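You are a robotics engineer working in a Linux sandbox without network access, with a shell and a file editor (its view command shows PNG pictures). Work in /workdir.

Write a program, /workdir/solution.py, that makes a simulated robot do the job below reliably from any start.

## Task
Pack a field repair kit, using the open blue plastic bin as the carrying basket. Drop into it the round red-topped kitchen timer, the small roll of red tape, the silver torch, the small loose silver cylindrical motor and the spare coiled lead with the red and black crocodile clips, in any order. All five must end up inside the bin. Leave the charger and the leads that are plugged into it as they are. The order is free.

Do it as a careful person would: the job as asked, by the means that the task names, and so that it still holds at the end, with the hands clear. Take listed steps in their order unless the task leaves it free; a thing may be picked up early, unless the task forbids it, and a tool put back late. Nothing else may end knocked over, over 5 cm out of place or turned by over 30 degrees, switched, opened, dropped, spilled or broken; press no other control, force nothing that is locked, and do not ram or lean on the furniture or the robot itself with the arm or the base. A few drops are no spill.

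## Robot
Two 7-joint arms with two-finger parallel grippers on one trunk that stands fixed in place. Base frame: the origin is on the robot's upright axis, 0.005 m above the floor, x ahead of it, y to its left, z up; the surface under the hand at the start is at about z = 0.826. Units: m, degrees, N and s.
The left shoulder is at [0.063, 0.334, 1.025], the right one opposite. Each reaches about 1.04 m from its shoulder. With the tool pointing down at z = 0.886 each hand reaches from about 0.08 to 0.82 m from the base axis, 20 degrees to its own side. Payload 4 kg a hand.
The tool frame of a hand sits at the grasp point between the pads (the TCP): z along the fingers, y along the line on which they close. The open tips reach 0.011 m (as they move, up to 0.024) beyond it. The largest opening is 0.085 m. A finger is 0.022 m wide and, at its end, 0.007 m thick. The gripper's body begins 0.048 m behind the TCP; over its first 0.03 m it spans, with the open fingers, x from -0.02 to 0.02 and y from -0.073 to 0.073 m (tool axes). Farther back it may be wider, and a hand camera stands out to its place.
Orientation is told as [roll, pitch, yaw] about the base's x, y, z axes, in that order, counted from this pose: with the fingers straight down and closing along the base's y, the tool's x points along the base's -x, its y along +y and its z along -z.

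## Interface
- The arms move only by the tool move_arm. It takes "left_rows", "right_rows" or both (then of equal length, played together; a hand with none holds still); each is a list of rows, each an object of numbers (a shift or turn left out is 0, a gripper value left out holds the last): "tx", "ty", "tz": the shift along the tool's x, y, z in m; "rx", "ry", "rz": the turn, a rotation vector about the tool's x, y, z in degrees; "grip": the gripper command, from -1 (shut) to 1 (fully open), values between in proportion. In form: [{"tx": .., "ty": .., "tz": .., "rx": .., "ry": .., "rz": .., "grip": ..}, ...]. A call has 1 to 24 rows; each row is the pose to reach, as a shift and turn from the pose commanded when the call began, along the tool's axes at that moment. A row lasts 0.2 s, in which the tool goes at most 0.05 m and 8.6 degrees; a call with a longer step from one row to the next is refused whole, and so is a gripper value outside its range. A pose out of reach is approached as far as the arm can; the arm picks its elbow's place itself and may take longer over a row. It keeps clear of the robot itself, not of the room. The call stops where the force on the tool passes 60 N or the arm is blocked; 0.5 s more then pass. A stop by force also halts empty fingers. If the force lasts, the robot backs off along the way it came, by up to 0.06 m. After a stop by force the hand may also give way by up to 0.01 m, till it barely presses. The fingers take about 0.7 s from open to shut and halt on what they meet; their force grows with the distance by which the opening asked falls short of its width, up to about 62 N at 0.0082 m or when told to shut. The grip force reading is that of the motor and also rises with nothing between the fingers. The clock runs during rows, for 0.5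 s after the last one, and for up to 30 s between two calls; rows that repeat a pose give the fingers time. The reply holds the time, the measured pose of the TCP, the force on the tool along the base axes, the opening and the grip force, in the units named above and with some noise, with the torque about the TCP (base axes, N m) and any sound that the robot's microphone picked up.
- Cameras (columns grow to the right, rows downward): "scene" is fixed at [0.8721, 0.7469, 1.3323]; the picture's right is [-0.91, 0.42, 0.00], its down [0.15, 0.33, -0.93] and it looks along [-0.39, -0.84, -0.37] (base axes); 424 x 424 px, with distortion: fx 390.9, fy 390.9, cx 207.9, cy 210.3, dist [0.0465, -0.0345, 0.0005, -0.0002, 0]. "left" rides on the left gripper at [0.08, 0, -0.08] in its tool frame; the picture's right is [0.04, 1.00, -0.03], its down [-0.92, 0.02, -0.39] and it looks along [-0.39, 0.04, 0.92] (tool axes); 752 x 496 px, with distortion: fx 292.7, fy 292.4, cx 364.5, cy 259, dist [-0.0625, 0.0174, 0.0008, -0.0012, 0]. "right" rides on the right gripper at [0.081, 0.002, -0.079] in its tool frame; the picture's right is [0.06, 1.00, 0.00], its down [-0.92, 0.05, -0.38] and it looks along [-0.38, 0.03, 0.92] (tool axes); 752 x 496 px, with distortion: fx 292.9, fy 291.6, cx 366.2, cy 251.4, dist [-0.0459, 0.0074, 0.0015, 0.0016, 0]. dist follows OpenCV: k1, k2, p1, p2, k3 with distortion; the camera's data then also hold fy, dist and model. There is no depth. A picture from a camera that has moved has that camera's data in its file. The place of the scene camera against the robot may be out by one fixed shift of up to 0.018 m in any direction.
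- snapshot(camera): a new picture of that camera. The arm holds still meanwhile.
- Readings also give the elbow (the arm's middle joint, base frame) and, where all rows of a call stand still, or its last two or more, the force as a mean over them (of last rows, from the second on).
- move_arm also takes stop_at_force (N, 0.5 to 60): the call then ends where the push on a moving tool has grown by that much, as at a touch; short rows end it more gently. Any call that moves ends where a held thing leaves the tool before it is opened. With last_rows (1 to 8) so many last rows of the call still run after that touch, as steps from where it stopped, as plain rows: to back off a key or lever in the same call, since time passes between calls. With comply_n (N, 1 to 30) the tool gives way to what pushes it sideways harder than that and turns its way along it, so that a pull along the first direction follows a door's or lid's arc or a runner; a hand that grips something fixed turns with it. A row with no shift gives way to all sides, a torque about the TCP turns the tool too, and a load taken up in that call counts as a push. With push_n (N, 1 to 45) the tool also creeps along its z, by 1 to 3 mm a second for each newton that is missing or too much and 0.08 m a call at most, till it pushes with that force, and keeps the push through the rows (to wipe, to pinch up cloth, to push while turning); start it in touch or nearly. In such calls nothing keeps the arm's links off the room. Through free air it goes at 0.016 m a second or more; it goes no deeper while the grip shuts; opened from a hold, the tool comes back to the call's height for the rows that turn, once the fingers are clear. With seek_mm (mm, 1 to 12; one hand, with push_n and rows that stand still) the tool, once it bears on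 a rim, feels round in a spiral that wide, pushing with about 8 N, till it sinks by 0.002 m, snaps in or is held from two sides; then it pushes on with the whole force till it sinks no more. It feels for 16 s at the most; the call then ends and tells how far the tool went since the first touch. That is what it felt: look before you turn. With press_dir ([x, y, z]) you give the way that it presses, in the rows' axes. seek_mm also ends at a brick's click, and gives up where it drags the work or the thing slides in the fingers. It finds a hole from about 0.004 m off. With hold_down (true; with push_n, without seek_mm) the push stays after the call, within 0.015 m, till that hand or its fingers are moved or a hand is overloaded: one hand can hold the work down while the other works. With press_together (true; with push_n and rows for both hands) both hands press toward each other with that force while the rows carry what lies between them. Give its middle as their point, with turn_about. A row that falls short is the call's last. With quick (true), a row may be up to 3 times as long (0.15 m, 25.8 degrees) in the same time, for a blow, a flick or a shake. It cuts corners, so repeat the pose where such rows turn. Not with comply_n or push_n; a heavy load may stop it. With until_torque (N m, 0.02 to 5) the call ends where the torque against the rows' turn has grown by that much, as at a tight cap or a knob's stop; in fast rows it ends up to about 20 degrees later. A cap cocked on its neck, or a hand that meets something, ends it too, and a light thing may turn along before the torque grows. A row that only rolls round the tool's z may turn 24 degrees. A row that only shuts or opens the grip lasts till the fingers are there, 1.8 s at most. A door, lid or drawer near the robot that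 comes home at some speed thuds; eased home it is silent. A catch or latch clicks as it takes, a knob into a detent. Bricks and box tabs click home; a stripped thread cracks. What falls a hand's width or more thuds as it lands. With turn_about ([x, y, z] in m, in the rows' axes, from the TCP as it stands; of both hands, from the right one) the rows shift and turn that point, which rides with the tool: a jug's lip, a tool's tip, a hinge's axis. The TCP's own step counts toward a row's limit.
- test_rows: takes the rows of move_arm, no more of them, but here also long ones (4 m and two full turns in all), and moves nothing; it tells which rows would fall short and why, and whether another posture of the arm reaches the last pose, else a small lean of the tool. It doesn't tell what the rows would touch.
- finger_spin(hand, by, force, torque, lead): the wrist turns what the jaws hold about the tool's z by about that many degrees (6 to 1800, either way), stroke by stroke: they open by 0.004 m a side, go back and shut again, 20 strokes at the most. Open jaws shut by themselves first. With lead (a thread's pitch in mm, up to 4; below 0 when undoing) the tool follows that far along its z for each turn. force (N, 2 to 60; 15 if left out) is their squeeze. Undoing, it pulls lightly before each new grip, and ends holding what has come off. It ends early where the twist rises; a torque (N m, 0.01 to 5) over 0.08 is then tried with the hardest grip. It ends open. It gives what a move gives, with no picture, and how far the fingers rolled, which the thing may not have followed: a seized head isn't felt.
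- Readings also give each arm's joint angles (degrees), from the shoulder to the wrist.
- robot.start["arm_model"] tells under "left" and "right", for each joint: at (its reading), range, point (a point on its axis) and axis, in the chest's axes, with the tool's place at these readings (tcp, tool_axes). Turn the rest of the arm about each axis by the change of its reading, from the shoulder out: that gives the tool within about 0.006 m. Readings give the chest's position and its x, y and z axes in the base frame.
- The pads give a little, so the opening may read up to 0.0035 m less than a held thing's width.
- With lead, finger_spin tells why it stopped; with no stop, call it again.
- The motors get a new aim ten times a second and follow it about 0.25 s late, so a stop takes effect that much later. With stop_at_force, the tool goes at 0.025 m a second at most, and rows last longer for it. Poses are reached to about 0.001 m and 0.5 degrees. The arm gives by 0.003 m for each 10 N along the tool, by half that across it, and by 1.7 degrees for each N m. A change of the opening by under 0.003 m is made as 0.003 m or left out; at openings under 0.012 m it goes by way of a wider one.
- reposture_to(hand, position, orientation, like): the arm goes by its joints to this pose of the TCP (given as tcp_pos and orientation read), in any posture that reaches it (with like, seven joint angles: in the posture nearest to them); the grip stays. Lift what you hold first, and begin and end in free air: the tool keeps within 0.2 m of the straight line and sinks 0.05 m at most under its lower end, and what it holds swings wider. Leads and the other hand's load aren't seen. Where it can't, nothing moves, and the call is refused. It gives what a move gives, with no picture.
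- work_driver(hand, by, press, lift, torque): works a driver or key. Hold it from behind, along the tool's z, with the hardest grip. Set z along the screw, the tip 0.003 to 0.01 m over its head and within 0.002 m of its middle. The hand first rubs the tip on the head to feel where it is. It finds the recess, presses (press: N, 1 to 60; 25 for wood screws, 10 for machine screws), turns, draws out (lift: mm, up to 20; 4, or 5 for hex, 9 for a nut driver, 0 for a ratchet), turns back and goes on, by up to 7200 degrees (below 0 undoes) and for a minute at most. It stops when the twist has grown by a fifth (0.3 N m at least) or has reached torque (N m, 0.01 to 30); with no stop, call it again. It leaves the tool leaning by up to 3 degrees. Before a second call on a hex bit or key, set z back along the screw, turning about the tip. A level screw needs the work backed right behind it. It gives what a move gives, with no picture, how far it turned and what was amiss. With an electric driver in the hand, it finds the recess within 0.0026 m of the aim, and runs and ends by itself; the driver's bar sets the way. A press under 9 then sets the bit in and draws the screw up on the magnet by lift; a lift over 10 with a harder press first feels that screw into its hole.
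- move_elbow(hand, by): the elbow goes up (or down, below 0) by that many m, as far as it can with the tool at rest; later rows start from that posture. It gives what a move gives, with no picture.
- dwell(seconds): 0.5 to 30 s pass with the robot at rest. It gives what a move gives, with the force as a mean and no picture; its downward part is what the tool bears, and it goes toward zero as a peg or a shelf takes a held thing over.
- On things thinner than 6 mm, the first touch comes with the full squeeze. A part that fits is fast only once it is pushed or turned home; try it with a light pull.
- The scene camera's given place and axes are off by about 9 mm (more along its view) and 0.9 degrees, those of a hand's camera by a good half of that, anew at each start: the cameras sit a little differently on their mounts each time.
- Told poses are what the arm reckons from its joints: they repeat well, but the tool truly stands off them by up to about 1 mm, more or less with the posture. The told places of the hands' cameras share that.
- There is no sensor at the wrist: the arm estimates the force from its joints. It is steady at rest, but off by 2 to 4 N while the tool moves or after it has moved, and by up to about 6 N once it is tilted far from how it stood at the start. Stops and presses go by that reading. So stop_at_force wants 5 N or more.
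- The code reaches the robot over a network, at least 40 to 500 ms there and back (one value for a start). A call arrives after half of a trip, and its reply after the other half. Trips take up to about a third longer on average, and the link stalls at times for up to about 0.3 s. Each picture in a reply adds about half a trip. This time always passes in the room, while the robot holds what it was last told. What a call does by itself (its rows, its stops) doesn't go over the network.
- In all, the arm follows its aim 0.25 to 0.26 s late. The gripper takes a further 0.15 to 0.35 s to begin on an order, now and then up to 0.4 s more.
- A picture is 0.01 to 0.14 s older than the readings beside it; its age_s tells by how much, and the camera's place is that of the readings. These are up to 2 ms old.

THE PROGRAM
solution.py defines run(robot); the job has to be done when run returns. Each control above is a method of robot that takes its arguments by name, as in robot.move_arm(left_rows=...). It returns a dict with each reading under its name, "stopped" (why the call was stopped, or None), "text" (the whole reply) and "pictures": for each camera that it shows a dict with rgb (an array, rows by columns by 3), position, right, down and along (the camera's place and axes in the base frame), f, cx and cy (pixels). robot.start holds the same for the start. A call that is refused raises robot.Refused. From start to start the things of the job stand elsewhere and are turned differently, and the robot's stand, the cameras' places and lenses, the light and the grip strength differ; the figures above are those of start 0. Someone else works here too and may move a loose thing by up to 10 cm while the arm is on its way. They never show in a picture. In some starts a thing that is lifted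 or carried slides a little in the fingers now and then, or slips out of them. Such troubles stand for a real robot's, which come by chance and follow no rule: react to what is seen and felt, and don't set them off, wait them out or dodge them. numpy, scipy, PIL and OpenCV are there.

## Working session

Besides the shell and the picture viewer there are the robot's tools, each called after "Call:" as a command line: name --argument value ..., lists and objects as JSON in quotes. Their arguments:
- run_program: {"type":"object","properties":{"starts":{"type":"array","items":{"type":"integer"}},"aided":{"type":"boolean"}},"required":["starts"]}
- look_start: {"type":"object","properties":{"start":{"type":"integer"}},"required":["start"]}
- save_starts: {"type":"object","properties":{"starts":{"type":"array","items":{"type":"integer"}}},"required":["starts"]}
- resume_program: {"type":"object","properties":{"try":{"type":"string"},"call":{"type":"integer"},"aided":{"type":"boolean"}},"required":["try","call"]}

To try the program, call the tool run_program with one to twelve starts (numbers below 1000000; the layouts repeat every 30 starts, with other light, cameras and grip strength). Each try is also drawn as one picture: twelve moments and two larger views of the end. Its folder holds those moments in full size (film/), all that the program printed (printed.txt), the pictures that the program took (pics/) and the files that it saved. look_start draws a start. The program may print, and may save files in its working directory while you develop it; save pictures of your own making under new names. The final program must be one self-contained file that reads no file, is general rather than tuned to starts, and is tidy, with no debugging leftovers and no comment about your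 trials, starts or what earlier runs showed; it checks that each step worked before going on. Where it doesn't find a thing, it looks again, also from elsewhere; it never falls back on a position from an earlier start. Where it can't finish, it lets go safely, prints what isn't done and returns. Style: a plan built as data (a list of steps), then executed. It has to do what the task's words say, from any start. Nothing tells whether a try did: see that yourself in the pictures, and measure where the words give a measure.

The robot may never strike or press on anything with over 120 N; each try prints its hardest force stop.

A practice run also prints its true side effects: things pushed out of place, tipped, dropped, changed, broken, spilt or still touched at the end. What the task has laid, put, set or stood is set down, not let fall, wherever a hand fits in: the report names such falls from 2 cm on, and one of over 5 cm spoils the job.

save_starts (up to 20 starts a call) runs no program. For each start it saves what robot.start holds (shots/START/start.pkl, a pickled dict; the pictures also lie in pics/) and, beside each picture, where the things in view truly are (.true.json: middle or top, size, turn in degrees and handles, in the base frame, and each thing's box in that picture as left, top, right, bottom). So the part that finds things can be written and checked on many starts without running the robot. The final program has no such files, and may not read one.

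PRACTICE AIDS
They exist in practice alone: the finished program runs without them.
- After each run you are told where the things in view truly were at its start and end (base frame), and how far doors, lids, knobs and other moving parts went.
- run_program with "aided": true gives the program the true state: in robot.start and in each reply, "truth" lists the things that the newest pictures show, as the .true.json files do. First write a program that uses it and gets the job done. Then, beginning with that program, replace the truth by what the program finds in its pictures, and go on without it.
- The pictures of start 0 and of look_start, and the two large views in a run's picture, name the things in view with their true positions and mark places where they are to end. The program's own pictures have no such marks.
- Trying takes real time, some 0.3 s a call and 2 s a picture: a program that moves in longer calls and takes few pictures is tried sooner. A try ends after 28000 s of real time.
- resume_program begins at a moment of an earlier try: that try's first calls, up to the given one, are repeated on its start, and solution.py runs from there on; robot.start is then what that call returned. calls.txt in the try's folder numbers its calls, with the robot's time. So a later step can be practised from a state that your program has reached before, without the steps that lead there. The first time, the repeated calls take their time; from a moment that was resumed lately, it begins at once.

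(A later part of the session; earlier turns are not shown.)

```bash
cd /workdir; cat src/b_vision.py
```

```text
# ---------------------------------------------------------------- colours

def ramp(value, zero, one):
    return np.clip((value - zero) / (one - zero), 0, 1)


def tints(rgb):
    """Red and blue against green, as logarithms, and the brightness."""
    r, g, b = np.moveaxis(cv2.GaussianBlur(rgb.astype(np.float32), (0, 0), 0.7) + 4, -1, 0)
    return np.log(r / g), np.log(b / g), np.maximum(np.maximum(r, g), b)


def is_mat(rgb):
    red, blue, _ = tints(rgb)
    return (red < -0.27) & (blue > -0.25) & (blue < 0.36)


def colour_maps(view):
    """For each colour that matters, how well each pixel fits it (0 to 255)."""
    red, blue, light = tints(view.rgb)
    warmth = red - blue
    maps = {"red": ramp(red - 0.85 * np.abs(blue), 0.14, 0.3),
            "blue": ramp(blue, 0.3, 0.42) * ramp(red, 0.1, -0.05),
            "bluish": ramp(blue, 0.05, 0.5),
            "mat": ramp(red, -0.18, -0.32) * ramp(blue, 0.42, 0.32)}
    wooden = (warmth > 0.2) & (red > 0) & (maps["red"] == 0) & view.clear
    wood_warmth = np.clip(np.median(warmth[wooden]), 0.25, 0.55) if wooden.mean() > 0.04 else 0.42
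    light = light / np.median(np.r_[0.75 * light[wooden], light[(maps["mat"] == 1) & view.clear], 120])
    warm = ramp(warmth, 0.35 * wood_warmth, 0.7 * wood_warmth)
    grey = (1 - warm) * ramp(red, -0.28, -0.16) * ramp(blue, 0.32, 0.2) * ramp(red + blue, -0.32, -0.2)
    maps["red"] *= ramp(light, 0.28, 0.48)
    maps["dark"] = ramp(light, 0.6, 0.42) * ramp(red, -0.65, -0.4) * (1 - maps["red"])
    maps["wood"] = warm * (1 - maps["red"]) * ramp(red, -0.1, -0.03) * ramp(light, 0.25, 0.4)
    maps["grey"] = grey * (1 - maps["red"]) * ramp(light, 0.5, 0.7)
    maps["shiny"] = maps["grey"] * ramp(light, 0.6, 1.0)
    maps["cord"] = maps["red"] + maps["dark"]
    maps = {name: np.round(255 * value).astype(np.uint8) for name, value in maps.items()}
    printed = (255 * ramp(red + blue, -0.12, -0.22) * ramp(red, 0.16, 0.08)).astype(np.uint8)
    closed = cv2.morphologyEx(maps["mat"], cv2.MORPH_CLOSE, disc(7))
    maps["mat"] = np.maximum(maps["mat"], np.minimum(closed, printed))
    return maps


def disc(radius):
    return cv2.getStructuringElement(cv2.MORPH_ELLIPSE, (2 * int(round(radius)) + 1,) * 2)


def mosaic(views, grid, z, scene):
    """The views' colour maps merged on a level plane, each cell mostly from straight above it."""
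    points = grid.points(z).astype(np.float32)
    total, maps = np.zeros(grid.shape, np.float32), {}
    for view in views:
        pixels = view.project(points).astype(np.float32)
        clear = view.clear & ~view.silhouette(scene.bin.panels() if scene.bin else [], grow=2)
        weight = cv2.remap(clear.astype(np.float32), pixels, None, cv2.INTER_NEAREST)
        weight *= ((view.place[2] - z) / np.linalg.norm(points - view.place, axis=-1)) ** 16
        total += weight
        for name, values in view.colours.items():
            maps[name] = maps.get(name, 0) + weight * cv2.remap(values, pixels, None, cv2.INTER_LINEAR)
    maps = {name: values / (255 * total + 1e-20) for name, values in maps.items()}
    maps["seen"] = (total > 0).astype(np.float32)
    off_mat = np.ones(grid.shape, np.float32)
    if scene.mat_corners is not None:
        cv2.fillConvexPoly(off_mat, np.round(grid.index(scene.mat_corners)[:, ::-1]).astype(np.int32), 0)
    maps["bench"] = np.minimum(maps["mat"] + maps["wood"] * off_mat, 1)
    return maps


def largest_patch(mask):
    labels, count = ndimage.label(mask)
    return labels == 1 + np.bincount(labels.ravel())[1:].argmax() if count else mask


def enclosing_box(grid, mask):
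    """Middle, length, width and angle of the smallest rectangle round some cells."""
    centre, (a, b), angle = cv2.minAreaRect(grid.place(*np.nonzero(mask)).astype(np.float32))
    return (centre, a, b, angle) if a > b else (centre, b, a, angle + 90)


def find_mat(views, scene):
    """The corners of a rectangle just inside the cutting mat."""
    grid = replace(BENCH, cell=0.004)
    mat = (mosaic(views, grid, scene.z, scene)["mat"] > 0.7).astype(np.uint8)
    centre, length, width, angle = enclosing_box(grid, largest_patch(cv2.morphologyEx(mat, cv2.MORPH_OPEN, disc(3))))
    return cv2.boxPoints((centre, (length - 0.03, width - 0.03), angle))


# ---------------------------------------------------------------- the things

@dataclass
class Shape:
    """How a thing of nominal size looks from above, and how it is handled.

    Its own x runs along it. `marks` holds (colour, weight, points): the weighted mean colours
    at these points add up to 1 where the thing fits perfectly.
    """
    solid: np.ndarray               # points on its surface
    marks: list
    level: float                    # height of the outline that is seen from above
    least_fit: float
    grips: list                     # (x, y, width, turns of the hand from the thing's x, cost)
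    tip_height: float = 0.002       # of the finger tips in a grip
    colours: tuple = ()             # those that it shows on any face
    surround: np.ndarray = None     # points that a larger thing with a similar part would cover
    round: bool = False
    most_tipping: float = 35.0      # as it is let go
    most_fall: float = 0.03


def mm(*numbers):
    return np.reshape(numbers, (-1, 2)) / 1000


def circle(radius):
    return np.array([direction(angle)[:2] for angle in range(0, 360, 10)]) * radius / 1000


def oblong(x0, x1, half_width):
    return mm(x0, -half_width, x1, -half_width, x1, half_width, x0, half_width)


def band(polygon, nearest, farthest, step=1.0):
    """Points between two distances (mm) from a polygon's edge; inside counts below 0."""
    contour = (polygon * 1000).astype(np.float32)
    radius = np.linalg.norm(contour, axis=1).max() + max(farthest, 0)
    ticks = np.arange(-radius, radius, step)
    points = np.stack(np.meshgrid(ticks, ticks), -1).reshape(-1, 2) @ about_z(31)[:2, :2]
    depth = np.array([-cv2.pointPolygonTest(contour, point, True) for point in points.tolist()])
    return points[(depth >= nearest) & (depth <= farthest)] / 1000


def prism(polygon, height):
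    """Points on the foot and the top of an upright prism."""
    face = np.vstack([np.linspace(a, b, int(np.linalg.norm(b - a) / 0.008) + 1, endpoint=False)
                      for a, b in zip(polygon, np.roll(polygon, 1, axis=0))] + [band(polygon, -99, -3, 7)])
    return np.vstack([np.column_stack([face, np.full(len(face), z)]) for z in (0, height)])


def timer_shape():
    top = circle(31.5)
    marks = [("red", 0.5, band(top, -99, -14, 3)), ("red", 0.5, band(top, -6, 0)), ("red", -0.6, band(top, 0, 7))]
    return Shape(prism(top, 0.063), marks, level=0.05, least_fit=0.82, grips=[(0, 0, 0.063, ANY_TURN, 0)],
                 tip_height=0.018, colours=("red", "grey"), round=True, most_tipping=12, most_fall=0.012)


def tape_shape():
    roll = circle(30.5)
    marks = [("red", 1.0, band(roll, -9, 0)), ("red", -0.8, band(roll, 0, 7)), ("red", -0.8, band(roll, -99, -12, 3))]
    return Shape(prism(roll, 0.019), marks, level=0.017, least_fit=0.7, grips=[(0, 0, 0.06, ANY_TURN, 0)],
                 colours=("red",), round=True)


def torch_shape():
    side = mm(-89, 15, 22, 15, 48, 23.5, 89, 23.5)
    body = np.vstack([side, side[::-1] * [1, -1]])
    gleam = body * [1, 0.85]
    marks = [("shiny", 0.3, band(gleam, -99, 0, 2)), ("grey", 0.4, band(gleam, -7, 0, 1.5)),
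             ("shiny", -0.6, band(gleam, 0, 7, 1.5)), ("bench", 0.25, band(body, 3, 14, 3)),
             ("dark", 0.05, band(oblong(-2, 17, 6), -99, 0))]
    solid = np.vstack([np.column_stack([np.full(12, x), circle(1000 * np.interp(x, *side.T))[::3]])
                       + (0.019 + 0.05 * x) * UP for x in np.linspace(-0.089, 0.089, 23)])
    grips = [(x, 0, 0.031, (0, 180), cost) for x, cost in ((0.004, 0), (-0.012, 1), (-0.028, 3), (-0.048, 8))]
    return Shape(solid, marks, level=0.025, least_fit=0.69, grips=grips, colours=("grey",))


def motor_shape():
    can, body = oblong(-13.5, 9.5, 11), oblong(-13.5, 13.5, 11)
    marks = [("grey", 0.6, band(can, -99, 0, 0.7)), ("grey", -0.5, band(can, 0, 4, 0.7)),
             ("bench", 0.3, band(body, 4, 10)), ("grey", 0.1, band(oblong(-21, -14.5, 1), -99, 0, 0.5)),
             ("bench", -0.1, band(oblong(10, 13, 10), -99, 0, 0.7))]
    grips = [(0, 0, 0.022, (0, 180), 0), (-0.0045, 0, 0.036, (90, 270), 12)]
    return Shape(np.vstack([prism(body, 0.016), [-0.0225, 0, 0.008]]), marks, level=0.016, least_fit=0.76,
                 grips=grips, colours=("grey", "dark"), surround=band(body, 6, 14, 2))


def lead_shape(side):
    """The hank with its clips at the wide end; `side` is -1 when it lies on its back."""
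    hank = [1, side] * mm(-48, 2, -46, 7, -30, 11, -14, 13, 15, 17, 28, 19.5, 35, 17, 38, 8, 42, -2, 42, -10,
                          36, -14, 20, -15.5, 8, -14, -2, -9, -13, -3, -22, -5, -36, -9, -43, -8, -46, -4)
    clip = [1, side] * mm(-12, 0, -12, 6, 36, 7.5, 34, 3, 42, -2, 42, -10, 20, -10.5, 5, -7.5)
    marks = [("cord", 0.6, band(hank, -99, 0, 1.2)), ("cord", -0.5, band(hank, 0, 6, 1.2)),
             ("red", 0.25, band(clip, -99, 0)), ("dark", 0.15, band(hank, -4, 0))]
    grips = [(x, 0.002 * side, 0.036, (0, 180), cost) for x, cost in ((0.027, 0), (0.032, 1.5), (0.022, 2))]
    grips += [(0.026, 0.002 * side, 0.038, (-20, 20, 160, 200), 10),
              (-0.032, 0.001 * side, 0.021, (10 * side, 180 + 10 * side), 8)]
    return Shape(prism(hank, 0.017), marks, level=0.011, least_fit=0.73, grips=grips, tip_height=-0.002,
                 colours=("cord",), surround=band(hank, 5, 14, 2))


def lump_shape(length, width, height):
    """A thing that lies on an unusual face, as a plain block."""
    outline = oblong(-500 * length, 500 * length, 500 * width)
    core = band(0.6 * outline, -99, 0)
    return Shape(prism(outline, height), [("seen", 1, core), ("bench", -1, core)], level=0.7 * height, least_fit=0.8,
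                 grips=[(0, 0, width, (0, 180), 0)] + [(0, 0, length, (90, 270), 12)] * bool(length < 0.074),
                 tip_height=max(height - max(0.026, 0.7 * width), 0))


ANY_TURN = range(0, 360, 15)
SHAPES = {"torch": [torch_shape()], "timer": [timer_shape()], "tape": [tape_shape()],
          "lead": [lead_shape(1), lead_shape(-1)], "motor": [motor_shape()]}
BENCH = Grid(np.array([0.6, 0.0]), (0.47, 0.75), 0.002)     # what the arms can work on


@dataclass
class Thing:
    """A shape where it was found on the bench."""
    shape: Shape
    centre: np.ndarray
    angle: float
    scale: float = 1.0
    fit: float = 0.0

    def place(self, points):
        return self.centre[:2] + self.scale * np.asarray(points) @ about_z(self.angle)[:2, :2].T

    @property
    def body(self):
        return self.centre + self.scale * self.shape.solid @ about_z(self.angle).T

    @property
    def size(self):
        return self.scale * np.ptp(self.shape.solid, axis=0)

    @property
    def certainty(self):
        return self.fit - self.shape.least_fit


class Closeup:
    """A fine mosaic round a thing."""

    def __init__(self, thing, views, scene):
        self.grid = Grid(thing.centre, (0.6 * thing.size[0] + 0.035,) * 2, 0.0007)
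        self.maps = mosaic(views, self.grid, thing.centre[2] + thing.shape.level, scene)
        bulky = (self.maps["seen"] - self.maps["bench"] > 0.5).astype(np.uint8)
        self.maps["bulky"] = cv2.morphologyEx(bulky, cv2.MORPH_OPEN, disc(9)).astype(np.float32)

    def mean(self, colour, thing, points):
        return ndimage.map_coordinates(self.maps[colour], self.grid.index(thing.place(points)).T, order=1).mean()

    def fit(self, thing, least_seen=0.7):
        return sum(weight * self.mean(colour, thing, points) / max(self.mean("seen", thing, points), least_seen)
                   for colour, weight, points in thing.shape.marks)


def rough_fits(shape, maps, grid, z):
    """The best few places and angles of a shape in a mosaic."""
    best, best_angle = np.full(grid.shape, -9.0, np.float32), np.zeros(grid.shape)
    radius = int(1.1 * max(np.linalg.norm(points, axis=1).max() for _, _, points in shape.marks) / grid.cell) + 2
    for angle, scale in ([(0, 0.9), (0, 1.0), (0, 1.1)] if shape.round else [(a, 0.96) for a in range(0, 360, 12)]):
        kernels = {}
        for colour, weight, points in shape.marks:
            cells = np.round(scale * points @ about_z(angle)[:2, :2].T / grid.cell).astype(int) + radius
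            kernel = kernels.setdefault(colour, np.zeros((2 * radius + 1,) * 2, np.float32))
            np.add.at(kernel, tuple(cells.T), weight / len(points))
        fit = sum(cv2.filter2D(maps[colour], -1, kernel, borderType=cv2.BORDER_CONSTANT)
                  for colour, kernel in kernels.items())
        best_angle[fit > best] = angle
        best = np.maximum(best, fit)
    peaks = np.argwhere((best == ndimage.maximum_filter(best, radius)) & (best > shape.least_fit - 0.41))
    peaks = sorted(map(tuple, peaks), key=lambda peak: -best[peak])[:5]
    return [Thing(shape, at_height(grid.place(*peak), z), best_angle[peak]) for peak in peaks]


def fine_fit(rough, views, scene):
    closeup, shape = Closeup(rough, views, scene), rough.shape

    def thing_at(x):
        return Thing(shape, rough.centre + at_height(x / 1000, 0), rough.angle + x[2],
                     float(np.clip(1 + x[3] / 100, 0.8, 1.22)))

    def descend(start):
        return optimize.minimize(lambda x: -closeup.fit(thing_at(x)), start, method="Nelder-Mead", options={
            "initial_simplex": start + np.vstack([np.zeros(4), np.diag([3.0, 3, 6, 5])]), "xatol": 0.2, "fatol": 1e-3})

    turns = (0,) if shape.round else (0, 180) if rough.size[0] > 2 * rough.size[1] else (0, 90, 180, 270)
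    result = descend(min((descend(np.array([0, 0, turn, -3.0])) for turn in turns), key=lambda r: r.fun).x)
    thing = thing_at(result.x)
    attached = 0 if shape.surround is None else ramp(closeup.mean("bulky", thing, shape.surround), 0.01, 0.07)
    return replace(thing, fit=-result.fun - 0.1 * attached)


def sightings(kind, views, scene, grid):
    """What looks like a thing of this kind within a grid, best first."""
    maps = mosaic(views, grid, scene.z + SHAPES[kind][0].level, scene)
    found = [fine_fit(rough, views, scene)
             for shape in SHAPES[kind] for rough in rough_fits(shape, maps, grid, scene.z)]
    return sorted(found, key=lambda thing: -thing.certainty)


def strays(kind, views, scene, grid):
    """What is new on the bench and has the colours of this kind and the size of one of its faces."""
    shape = SHAPES[kind][0]
    size = np.ptp(shape.solid, axis=0)
    maps = mosaic(views, grid, scene.z + 0.6 * np.median(size), scene)
    known = scene.obstacles(without=kind).grown(0.004).at(grid.points(0)) > scene.z + 0.004
    new = ((maps["seen"] - maps["bench"] > 0.5) & ~known).astype(np.uint8)
    labels, count = ndimage.label(cv2.morphologyEx(new, cv2.MORPH_OPEN, disc(0.004 / grid.cell)))
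    found = []
    for patch in (labels == label for label in range(1, count + 1)):
        centre, length, width, angle = enclosing_box(grid, patch)
        misfit, face = min((np.abs(np.log((np.array([length, width]) + grid.cell) / face[:2])).max(), face)
                           for face in itertools.permutations(size))
        if misfit < 0.5 and sum(maps[colour][patch].mean() for colour in shape.colours) > 0.6:
            found.append(Thing(lump_shape(*face), at_height(centre, scene.z), angle, fit=0.9 - 0.2 * misfit))
    return sorted(found, key=lambda thing: -thing.certainty)


def still_there(thing, view, scene):
    """False if the view shows the thing's place and the thing isn't at it."""
    closeup, face = Closeup(thing, [view], scene), thing.shape.marks[0][2]
    seen = closeup.mean("seen", thing, face)
    shifts = itertools.product((-0.003, 0, 0.003), (-0.003, 0, 0.003), [0])
    return seen < 0.3 or any(
        closeup.mean("bench", trial, face) < 0.15 * seen and closeup.fit(trial, least_seen=0.05) > 0.5 * thing.fit
        for trial in (replace(thing, centre=thing.centre + shift) for shift in shifts))


# ---------------------------------------------------------------- the bin

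FRONT_SHARE = 0.54          # height of the bin's low front wall against that of the others


@dataclass
class Bin:
    """The bin by its rim; its own x runs from the middle of its foot toward the low front wall."""
    centre: np.ndarray
    angle: float
    length: float
    width: float
    height: float

    def to_base(self, points):
        return np.asarray(points) @ about_z(self.angle).T + self.centre

    def to_local(self, points):
        return (np.asarray(points) - self.centre) @ about_z(self.angle)

    @property
    def rim_z(self):
        return self.centre[2] + self.height

    @property
    def walls(self):
        """The left, right, front and back wall's upper edge: its distances from the middle and its heights."""
        return (np.array([self.width, self.width, self.length - 0.005, self.length]) / 2,
                self.height * np.array([1, 1, FRONT_SHARE, 1]))

    def rim(self, outward=0.0):
        """Points along each wall's upper edge."""
        run = np.linspace(-0.45, 0.45, 24)
        (left, right, front, back), heights = self.walls[0] + outward, self.walls[1]
        lines = [(run * self.length, left), (run * self.length, -right),
                 (front, 0.8 * run * self.width), (-back, run * self.width)]
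        return self.to_base([np.column_stack(np.broadcast_arrays(*line, z)) for line, z in zip(lines, heights)])

    def panels(self):
        """Points round each wall and round the floor."""
        top = np.array([[1, -1, 2], [1, 1, 2], [-1, 1, 2], [-1, -1, 2]]) * [self.length, self.width, self.height] / 2
        edges = [np.linspace(a, b, 12) for a, b in zip(top, np.roll(top, -1, axis=0))]
        feet = [edge * [0.95, 0.93, 0] for edge in edges]
        edges[0] = edges[0] * [0.98, 1, FRONT_SHARE]
        walls = [np.linspace(foot, edge, 5) for foot, edge in zip(feet, edges)]
        return [self.to_base(np.vstack(points)) for points in walls + [feet]]


def rough_bin(views, scene):
    """The bin as the largest patch that is blue from all sides, a rim's height over the bench."""
    height, grid = scene.bin.height if scene.bin else 0.115, replace(BENCH, cell=0.004)
    points, blue, seen = grid.points(scene.z + height), 0.0, 0.0
    for view in views:
        mask = cv2.morphologyEx((view.colours["blue"] > 127).astype(np.uint8), cv2.MORPH_OPEN, disc(2))
        for contour in cv2.findContours(mask, cv2.RETR_EXTERNAL, cv2.CHAIN_APPROX_SIMPLE)[0]:
            cv2.fillConvexPoly(mask, cv2.convexHull(contour), 1)
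        blue += view.sample(mask & view.clear, points)
        seen += view.sample(view.clear, points)
    patch = largest_patch(blue > 0.7 * seen + 0.1)
    if patch.sum() * grid.cell ** 2 < 0.015:
        return None
    centre, length, width, angle = enclosing_box(grid, patch)
    return Bin(at_height(centre, scene.z), angle, length, width, height)


def rim_pixels(box, view, search):
    """Where the blue ends near each wall's expected edge, if that wall is seen from within."""
    offsets = np.arange(-search - 0.004, search + 0.004, 0.0005)
    lines = box.rim()[:, :, None] + (box.rim(1.0) - box.rim())[:, :, None] * offsets[:, None]
    blue, clear = view.sample(view.colours["bluish"], lines) / 255, view.sample(view.clear, lines) > 0.99
    fall = -ndimage.gaussian_filter1d(blue, 2, axis=2, order=1)
    fall[~ndimage.minimum_filter1d(clear, 13, axis=2)] = 0
    fall[(np.roll(blue, 7, axis=2) < 0.69) | (np.roll(blue, -7, axis=2) > 0.69)] = 0
    fall[..., :8] = fall[..., -8:] = 0
    x, y, _ = box.to_local(view.place)
    within = np.array([y, -y, x, -x]) < box.walls[0] + 0.005
    return [(side, view.project(lines[side, k, fall[side, k].argmax()]))
            for side, k in np.argwhere(fall.max(axis=2) > 0.027) if within[side]]


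def fit_rim(box, views, sized, searches):
    """The bin fitted to the edges in the views, and the number of edge points on each of its walls."""
    def changed(x):
        return Bin(box.centre + [x[0], x[1], 0], box.angle + 500 * x[2],
                   box.length + x[3], box.width + x[4], box.height + x[5])

    def errors(x):
        trial = changed(x)
        distances, heights = trial.walls
        origins, ways = trial.to_local(places), rays @ about_z(trial.angle)
        hits = origins + ways * ((heights[sides] - origins[:, 2]) / ways[:, 2])[:, None]
        gaps = np.abs(np.where(sides < 2, hits[:, 1], hits[:, 0])) - distances[sides]
        return np.r_[gaps, x * ([0.01] * 3 + [100 if sized else 0.05] * 3)] / 0.001

    for search in searches:
        edges = [(view, *zip(*found)) for view in views if (found := rim_pixels(box, view, search))]
        if not edges:
            return box, np.zeros(4)
        sides = np.concatenate([sides for _, sides, _ in edges])
        places = np.vstack([np.tile(view.place, (len(pixels), 1)) for view, _, pixels in edges])
        rays = np.vstack([view.rays(pixels) for view, _, pixels in edges])
        fit = optimize.least_squares(errors, np.zeros(6), loss="soft_l1", x_scale=0.001)
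        box = changed(fit.x)
    return box, np.bincount(sides[np.abs(fit.fun[:-6]) < 1.5], minlength=4)


def find_bin(views, scene):
    """The bin in these views, or None. A size that the scene already holds is kept."""
    rough = rough_bin(views, scene)
    if rough is None:
        return None
    sized = scene.bin is not None
    starts = [replace(scene.bin or rough, centre=rough.centre, angle=rough.angle + turn) for turn in (0, 180)]
    fits = [fit_rim(start, views, sized, (0.03, 0.012, 0.005)) for start in starts]
    box, support = min(fits, key=lambda fit: bin_mismatch(fit[0], views))
    plausible = 0.17 < box.length < 0.3 and 0.11 < box.width < 0.2 and 0.08 < box.height < 0.17
    pinned = support.reshape(2, 2).max(axis=1).min() >= 10 and support.sum() >= 36 and (sized or support.min() >= 16)
    return box if plausible and pinned else None


def bin_mismatch(box, views):
    """The number of pixels in which the bin's walls and the blue in the views disagree."""
    return sum(((view.silhouette(box.panels()) != (view.colours["blue"] > 127)) & view.clear).sum() for view in views)


def bin_shifted(box, before, after):
    """Whether blue and bench have changed places round the bin between two pictures of the fixed camera."""
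    blue, bench = ([sum(view.colours[name].astype(int) for name in names) > 200 for view in (before, after)]
                   for names in (["blue"], ["mat", "wood"]))
    swapped = ndimage.binary_opening((blue[0] & bench[1]) | (bench[0] & blue[1]), np.ones((2, 2)))
    return swapped[after.silhouette(box.panels(), grow=25)].sum() > 0.012 * after.silhouette(box.panels()).sum() + 10
```

```bash
cd /workdir; cat src/c_scene.py src/d_arm.py
```

```text
# ---------------------------------------------------------------- the bench as heights

BIN_GRID = Grid(np.zeros(2), (0.34, 0.3), 0.002)    # in the bin's frame


@dataclass
class Relief:
    """The height of what stands in each cell of a grid."""
    grid: Grid
    heights: np.ndarray

    def at(self, points):
        cells = np.clip(np.round(self.grid.index(points)).astype(int), 0, np.array(self.grid.shape) - 1)
        return self.heights[cells[..., 0], cells[..., 1]]

    def overlap(self, points):
        """How far each point lies under the relief."""
        return self.at(points) - points[..., 2]

    def resting(self, places, points):
        """For each place, the lift that the points need to stay over the relief when shifted there."""
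        stride = [self.grid.shape[1], 1]
        starts = np.round(self.grid.index(places)).astype(int) @ stride
        offsets = np.round(points[:, :2] / self.grid.cell).astype(int) @ stride
        return (self.heights.take(starts[:, None] + offsets, mode="clip") - points[:, 2].astype(np.float32)).max(axis=1)

    def grown(self, margin):
        return Relief(self.grid, cv2.dilate(self.heights, disc(margin / self.grid.cell)))

    def with_blocks(self, bodies):
        heights = self.heights.copy()
        for body in bodies:
            cells = footprint(self.grid, body)
            heights[cells] = np.maximum(heights[cells], body[:, 2].max())
        return Relief(self.grid, heights)


def footprint(grid, body, margin=0.0):
    mask = np.zeros(grid.shape, np.uint8)
    cv2.fillConvexPoly(mask, cv2.convexHull(np.round(grid.index(body)[:, ::-1]).astype(np.int32)), 1)
    return cv2.dilate(mask, disc(margin / grid.cell)) > 0


class Scene:
    """What is known of the bench, whose mat has the height z."""

    def __init__(self, z):
        self.z, self.mat_corners, self.bin = z, None, None
        self.clutter = Relief(BENCH, np.full(BENCH.shape, z, np.float32))
        self.things = {}                                    # those of the job's things that lie on the bench
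        self.contents = np.zeros(BIN_GRID.shape, bool)      # where the bin's floor is taken

    def obstacles(self, without=None, clutter=None):
        bodies = [thing.body for kind, thing in self.things.items() if kind != without]
        return (clutter or self.clutter).with_blocks(bodies + [np.vstack(self.bin.panels())])


def heights_by_thickness(taken, cell, steps):
    """Heights for the taken cells; `steps` pairs the least thickness of a patch with the height assumed for it."""
    heights = np.zeros(taken.shape, np.float32)
    for thickness, height in steps:
        heights[cv2.morphologyEx(taken.astype(np.uint8), cv2.MORPH_OPEN, disc(thickness / 2 / cell)) > 0] = height
    return heights


def find_clutter(views, scene, grid):
    """All that is neither bench nor one of the job's things."""
    maps = mosaic(views, grid, scene.z + 0.008, scene)
    taken = maps["seen"] - maps["bench"] > 0.55
    for thing in scene.things.values():
        taken &= ~footprint(grid, thing.body, 0.002 + 4 * thing.size[2] ** 2)
    steps = ((0.0025, 0.008), (0.009, 0.014), (0.014, 0.024), (0.028, 0.036), (0.07, 0.05))
    return Relief(grid, heights_by_thickness(taken, grid.cell, steps) + np.float32(scene.z))


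def find_contents(views, box):
    """The cells of the bin's floor that are clearly less blue than the bin."""
    points = BIN_GRID.points(0.025)
    floor = (np.abs(points[..., :2]) < np.array([box.length, box.width]) / 2 - 0.008).all(axis=-1)
    taken = np.zeros(BIN_GRID.shape, bool)
    for view in views:
        blue, clear = (view.sample(image, box.to_base(points)) for image in (tints(view.rgb)[1], view.clear))
        shown = floor & (clear > 0.99)
        taken |= shown & (blue < 0.65 * np.percentile(np.r_[blue[shown], 0.5], 80))
    return ndimage.binary_dilation(ndimage.binary_erosion(ndimage.binary_closing(taken, disc(2)), disc(1)), disc(2))


def bin_relief(box, contents=None):
    """The bin's floor, walls and contents, in its own frame. The back wall has a lip."""
    x, y, _ = np.moveaxis(BIN_GRID.points(0), -1, 0)
    side, front, back = box.width / 2 - np.abs(y), box.length / 2 - x, box.length / 2 + x
    heights = np.full(BIN_GRID.shape, 0.005, np.float32)
    if contents is not None:
        steps = ((0, 0.02), (0.02, 0.033), (0.036, 0.047), (0.056, 0.065))
        heights += heights_by_thickness(contents, BIN_GRID.cell, steps)
    heights[(side < 0.007) | (front < 0.008) | (back < 0.01)] = FRONT_SHARE * box.height
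    wall = (side < 0.005) | (back < 0.017) | ((front < 0.008) & (side < 0.015))
    heights[wall & (np.minimum(side, np.minimum(front, back)) > -0.003)] = box.height
    return Relief(BIN_GRID, heights)


# ---------------------------------------------------------------- arms

class Setback(Exception):
    """A step did not work as planned."""


class Arm:
    """One arm: its readings, its reach and its moves."""

    def __init__(self, robot, hand):
        self.robot, self.hand = robot, hand
        self.side = 1 if hand == "left" else -1
        self.reading = robot.start
        self.mount = np.zeros(6)
        self.squeezing = False
        self.load = None            # outline of the held thing, in the tool frame
        model = robot.start["arm_model"][hand]
        joints = np.array([model["point"][1], model["point"][3], model["point"][5], model["tcp"]])
        self.upper, self.fore, self.palm = np.linalg.norm(np.diff(joints, axis=0), axis=1)
        self.shoulder = at_height(model["point"][0], joints[0, 2]) + robot.start["chest position"]

    def read(self, name):
        return np.array(self.reading[f"{self.hand}_{name}"], float)

    @property
    def pose(self):
        axes = Rotation.from_euler("xyz", self.read("orientation"), degrees=True).as_matrix() @ TOOL_DOWN
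        return Pose.of(self.read("tcp_pos"), axes)

    @property
    def opening(self):
        return float(np.clip(self.read("opening"), 0, FULL_OPENING))

    @property
    def empty(self):
        return self.opening < 0.006

    @property
    def wound_up(self):
        """Whether a joint has drifted toward its end. With a load, more of that is put up with."""
        return np.abs(self.read("joint angles")[[0, 2, 4]]).max() > (100 if self.load is None else 165)

    def body(self):
        """Points of the hand and its load, in the tool frame."""
        hand = hand_points(round(self.opening, 3))
        return hand if self.load is None else np.vstack([hand, self.load])

    def outward(self, point):
        return bearing(point - self.shoulder)

    def unwound(self, pose):
        """The pose's heading within the one turn that the wrist has."""
        outward = self.outward(pose.point)
        return outward + wrap(pose.heading - outward)

    def posture(self, pose):
        """Joint angles for a pose with the elbow up; None where a joint would be near its end."""
        axes = pose.axes
        wrist = pose.point - self.palm * axes[:, 2] - self.shoulder
        span = np.linalg.norm(wrist)
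        if not 0.27 < span < self.upper + self.fore - 0.012:
            return None
        elbow = np.arccos((span ** 2 - self.upper ** 2 - self.fore ** 2) / (2 * self.upper * self.fore))
        lift = np.arccos(wrist[2] / span) - np.arcsin(self.fore * np.sin(elbow) / span)
        turn = np.arctan2(wrist[1], wrist[0])
        local = Rotation.from_euler("ZY", [turn, lift + elbow]).as_matrix().T @ axes
        sign = 1 if local[0, 2] > 0 else -1
        twist, bend = np.arctan2(sign * local[1, 2], sign * local[0, 2]), sign * np.arccos(min(local[2, 2], 1))
        roll = np.arctan2(-sign * local[2, 1], sign * local[2, 0])
        angles = np.degrees([-self.side * turn, lift, 0, elbow, self.side * twist, bend, self.side * roll])
        turned = max(abs(angles[6]), abs(wrap(pose.heading - self.outward(pose.point))))
        return angles if abs(angles[5]) < 113 and turned < 150 else None

    def reaches(self, *poses):
        return all(self.posture(pose) is not None for pose in poses)

    def line(self, start, end, step=0.03):
        """Evenly spaced poses after `start`, up to `end`."""
        a, b = (np.r_[p.point, self.unwound(p), p.tilt, p.lean] for p in (start, end))
        count = int(np.ceil(max(np.linalg.norm((b - a)[:3]) / step, np.abs(b - a)[3:].sum() / 7.5, 1)))
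        return [Pose(p[:3], *p[3:]) for p in np.linspace(a, b, count + 1)[1:]]

    def follow(self, waypoints, step=0.03, **options):
        """Moves through the waypoints. Gives the reason if the move was stopped, else None."""
        poses = [p for a, b in zip([self.pose] + waypoints, waypoints) for p in self.line(a, b, step)]
        poses += poses[-1:] * 2
        for first in range(0, len(poses), 24):
            here, part = self.pose, poses[first:first + 24]
            rows = []
            for pose in part:
                turn = Rotation.from_matrix(here.axes.T @ pose.axes).as_rotvec(degrees=True)
                values = np.r_[(pose.point - here.point) @ here.axes, turn].tolist()
                rows.append(dict(zip(("tx", "ty", "tz", "rx", "ry", "rz"), values)))
            self.reading = self.robot.move_arm(**{f"{self.hand}_rows": rows}, **options)
            if self.load is not None and self.empty:
                raise Setback("the fingers no longer hold it")
            if self.reading["stopped"]:
                return self.reading["stopped"]
            if np.linalg.norm(self.pose.point - part[-1].point) > 0.012:
                return "the arm fell short"
        return None

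    def go(self, waypoints, step=0.035, **options):
        stopped = self.follow(waypoints, step, **options)
        if stopped:
            raise Setback(stopped)

    def set_opening(self, opening):
        row = {"grip": float(np.clip(2 * opening / FULL_OPENING - 1, -1, 1))}
        self.reading = self.robot.move_arm(**{f"{self.hand}_rows": [row] * 3})
        self.squeezing = opening == 0

    def reposture(self, pose):
        angles = Rotation.from_matrix(pose.axes @ TOOL_DOWN).as_euler("xyz", degrees=True)
        self.reading = self.robot.reposture_to(hand=self.hand, position=pose.point.tolist(),
                                               orientation=angles.tolist(), like=self.posture(pose).tolist())

    def look(self):
        picture = self.robot.snapshot(camera=self.hand)["pictures"][self.hand]
        bodies = [points for name, points in hand_parts(self.opening) if name != "camera"]
        if self.load is not None:
            bodies.append(self.load)
        return View(picture, self.mount, [self.pose.carry(body) for body in bodies])


def viewing_pose(target, distance, heading, slant, aside):
    """The tool pose that shows `target` above the fingers and `aside` of them, seen `slant` off the vertical."""
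    pose = Pose(np.zeros(3), heading, CAMERA_LEAN - 10 + slant, aside)
    sight = Pose(np.zeros(3), heading, slant).axes[:, 2]
    return pose.moved(target - distance * sight - pose.axes @ [0.08, 0.0, -0.078])
```

```bash
cd /workdir; cat src/e_plan.py
```

```text
# ---------------------------------------------------------------- planning

@cache
def hand_points(*openings):
    return np.vstack([points for opening in openings for _, points in hand_parts(opening)])


def underside(points, cell):
    """The lowest of the points in each cell of a level grid."""
    points = points[np.argsort(points[:, 2])]
    return points[np.unique(np.round(points[:, :2] / cell).astype(int) @ [1000, 1], return_index=True)[1]]


def plan_view(arm, target, distance, aside, obstacles):
    """The pose from which the hand's camera sees a point most nearly from above."""
    body, obstacles = arm.body(), obstacles.grown(0.02)
    choices = itertools.product((0, 0.04, 0.08, 0.14), range(-120, 121, 30), range(-16, 57, 4))
    for farther, turn, slant in sorted(choices, key=lambda c: 60 * c[0] + abs(c[1]) / 20 + abs(c[2])):
        pose = viewing_pose(target, distance + farther, arm.outward(target) + turn, slant, aside)
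        if arm.reaches(pose, pose.moved(0.02 * UP)) and obstacles.overlap(pose.carry(body)).max() < -0.03:
            return pose
    raise Setback("there is no place to look from")


def plan_route(arm, goal, obstacles):
    """Waypoints along the straight line to a pose, rising over what is in the way; a load is kept low."""
    body, obstacles = arm.body(), obstacles.grown(0.025)
    poses = [arm.pose] + arm.line(arm.pose, goal)
    heights = []
    for pose in poses:
        z = pose.point[2] + obstacles.overlap(pose.carry(body)).max() + CLEARANCE
        if arm.load is None or pose is poses[0] or pose is poses[-1]:
            z = max(z, pose.point[2])
        heights.append(next((h for h in z + np.arange(0, 0.2, 0.02) if arm.reaches(pose.at_height(h))), z))
    heights = np.minimum(np.maximum.accumulate(heights), np.maximum.accumulate(heights[::-1])[::-1])
    if arm.load is not None or np.abs(np.diff(heights)).max() > 0.035:
        heights = ndimage.maximum_filter1d(heights, 3 if arm.load is None else 5)
    return [pose.at_height(z) for pose, z in zip(poses, heights)] + [goal]


@dataclass
class Grasp:
    pose: Pose
    place: np.ndarray       # on the thing, between the finger tips
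    width: float
    opening: float
    cost: float


def grasp_choices(arm, thing, failed):
    """The grasps of a thing that the arm reaches, costed without regard to what lies round it."""
    for x, y, width, turns, cost in thing.shape.grips:
        width *= thing.scale
        place = at_height(thing.place([x, y]), thing.centre[2] + thing.shape.tip_height - 0.001 * min(len(failed), 3))
        for turn, tilt, lean, play in itertools.product(turns, range(-30, 56, 5), (0, -6, 6, -12, 12), (0.022, 0.012)):
            opening = min(width + play, FULL_OPENING)
            pose = Pose(np.zeros(3), thing.angle + turn, tilt, lean)
            tips = pose.carry([[a * 0.011, b * (gap / 2 + 0.007), tip_reach(gap)]
                               for a in (1, -1) for b in (1, -1) for gap in (width, opening)])
            pose = pose.moved(place - at_height((tip_reach(width) - 0.009) * pose.axes[:, 2], tips[:, 2].min()))
            twist = abs(wrap(pose.heading - arm.outward(place)))
            effort = ((tilt - 10) / 15) ** 2 + abs(lean) / 3 + (twist / 130) ** 2 + 2 * (play < 0.02)
            repeats = sum(apart(place, old.place) < 0.003 and abs(wrap(pose.heading - old.pose.heading, 180)) < 40
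                          for old in failed)
            yield Grasp(pose, place, width, opening, cost + effort + 5 * repeats)


def plan_grasp(arm, thing, obstacles, failed):
    """The grasp that keeps best clear of the obstacles and of those that failed, or None if the thing is out of reach."""
    margins = [(obstacles.grown(margin), weight) for margin, weight in ((0.002, 1200), (0.006, 250), (0.014, 60))]
    best = None
    for grasp in sorted(grasp_choices(arm, thing, failed), key=lambda choice: choice.cost):
        if best and grasp.cost > best.cost:
            break
        if arm.reaches(grasp.pose, grasp.pose.moved(0.08 * UP)):
            points = grasp.pose.carry(hand_points(round(grasp.opening, 3)))
            for relief, weight in margins:
                standing = relief.at(points) > thing.centre[2] + 0.004
                grasp.cost += weight * (relief.overlap(points[standing]) + 0.003).max(initial=0)
            if not best or grasp.cost < best.cost:
                best = grasp
    return best


def crowding(box, outlines, x):
    """For each outline on the bin's floor, how far it reaches into the room for a round thing at x, by either wall."""
    y = box.width / 2 - 0.045
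    gaps = [np.linalg.norm(outlines[..., :2] - spot, axis=-1).min(axis=1) for spot in ((x, y), (x, -y))]
    return np.maximum(0.042 - np.maximum(*gaps), 0)


def plan_release(arm, shape, upright, scene, margin):
    """The pose in which to let go of the load: low in the bin, beside its contents and clear of the walls.

    `upright` is the tool-frame direction that pointed up as the thing was gripped.
    """
    box = scene.bin
    walls, filled = bin_relief(box), bin_relief(box, scene.contents)
    snug, roomy = (Relief(BIN_GRID, np.maximum(walls.grown(gap).heights, filled.grown(gap / 2).heights))
                   for gap in (margin, margin + 0.004))
    floor = np.array([box.length, box.width]) / 2 - 0.011
    spots = Grid(np.zeros(2), floor, 0.004).points(0.0).reshape(-1, 3)
    hand = hand_points(round(arm.opening, 3), round(min(arm.opening + RELEASE_PLAY, FULL_OPENING), 3))
    choices = []
    for heading, tilt, lean in itertools.product(range(0, 360, 10), range(-30, 46, 10), range(-32, 33, 8)):
        pose = Pose(np.zeros(3), heading, tilt, lean)
        tipping = np.degrees(np.arccos(min((pose.axes @ upright)[2], 1))) / shape.most_tipping
        twist = abs(wrap(box.angle + heading - arm.outward(box.centre))) / 150
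        if tipping > 1 or twist > 1:
            continue
        load = pose.carry(arm.load)
        low, high, middle = load.min(axis=0), load.max(axis=0), load.mean(axis=0)
        places = spots[((spots + low)[:, :2] > -floor).all(axis=1) & ((spots + high)[:, :2] < floor).all(axis=1)]
        if not len(places):
            continue
        settled = underside(Rotation.align_vectors([UP], [pose.axes @ upright])[0].apply(load - middle) + middle, 0.006)
        rest = filled.resting(places, settled)
        fingers = pose.carry(hand) - 0.004 * UP
        body = underside(np.vstack([load, fingers[fingers[:, 2] < low[2] + box.height]]), 0.005)
        z = snug.resting(places, body)
        fall, perch = np.maximum(z - rest, 0), rest + settled[:, 2].min()
        at_front = ramp(places[:, 0] + middle[0], 0, box.length / 2)
        cost = (0.25 * fall + np.maximum(fall - shape.most_fall, 0) + (1 + at_front) * perch
                + 0.006 * tipping ** 2 + 0.003 * twist ** 2)
        if "timer" in scene.things:
            outlines = places[:, None] + underside(settled, 0.012)
            cost += 2.5 * crowding(box, outlines, box.length / 2 - 0.06) + crowding(box, outlines, 0.07 - box.length / 2)
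        else:
            cost -= 0.1 * np.linalg.norm((places + middle)[:, :2], axis=1)
        best = np.argsort(cost)[:60]
        cost[best] += 0.5 * np.clip(roomy.resting(places[best], body) - z[best], 0, 0.012)
        choices += [(cost[k], places[k] + z[k] * UP, pose) for k in best]
    for _, place, pose in sorted(choices, key=lambda choice: choice[0]):
        pose = replace(pose, point=box.to_base(place), heading=box.angle + pose.heading)
        if arm.reaches(pose) and arm.reaches(over_rim(arm, pose, box)):
            return pose
    raise Setback("the arm finds no way into the bin")


def over_rim(arm, pose, box):
    """The pose raised until hand and load are above the bin."""
    return pose.moved((box.rim_z + CLEARANCE - pose.carry(arm.body())[:, 2].min()) * UP)
```

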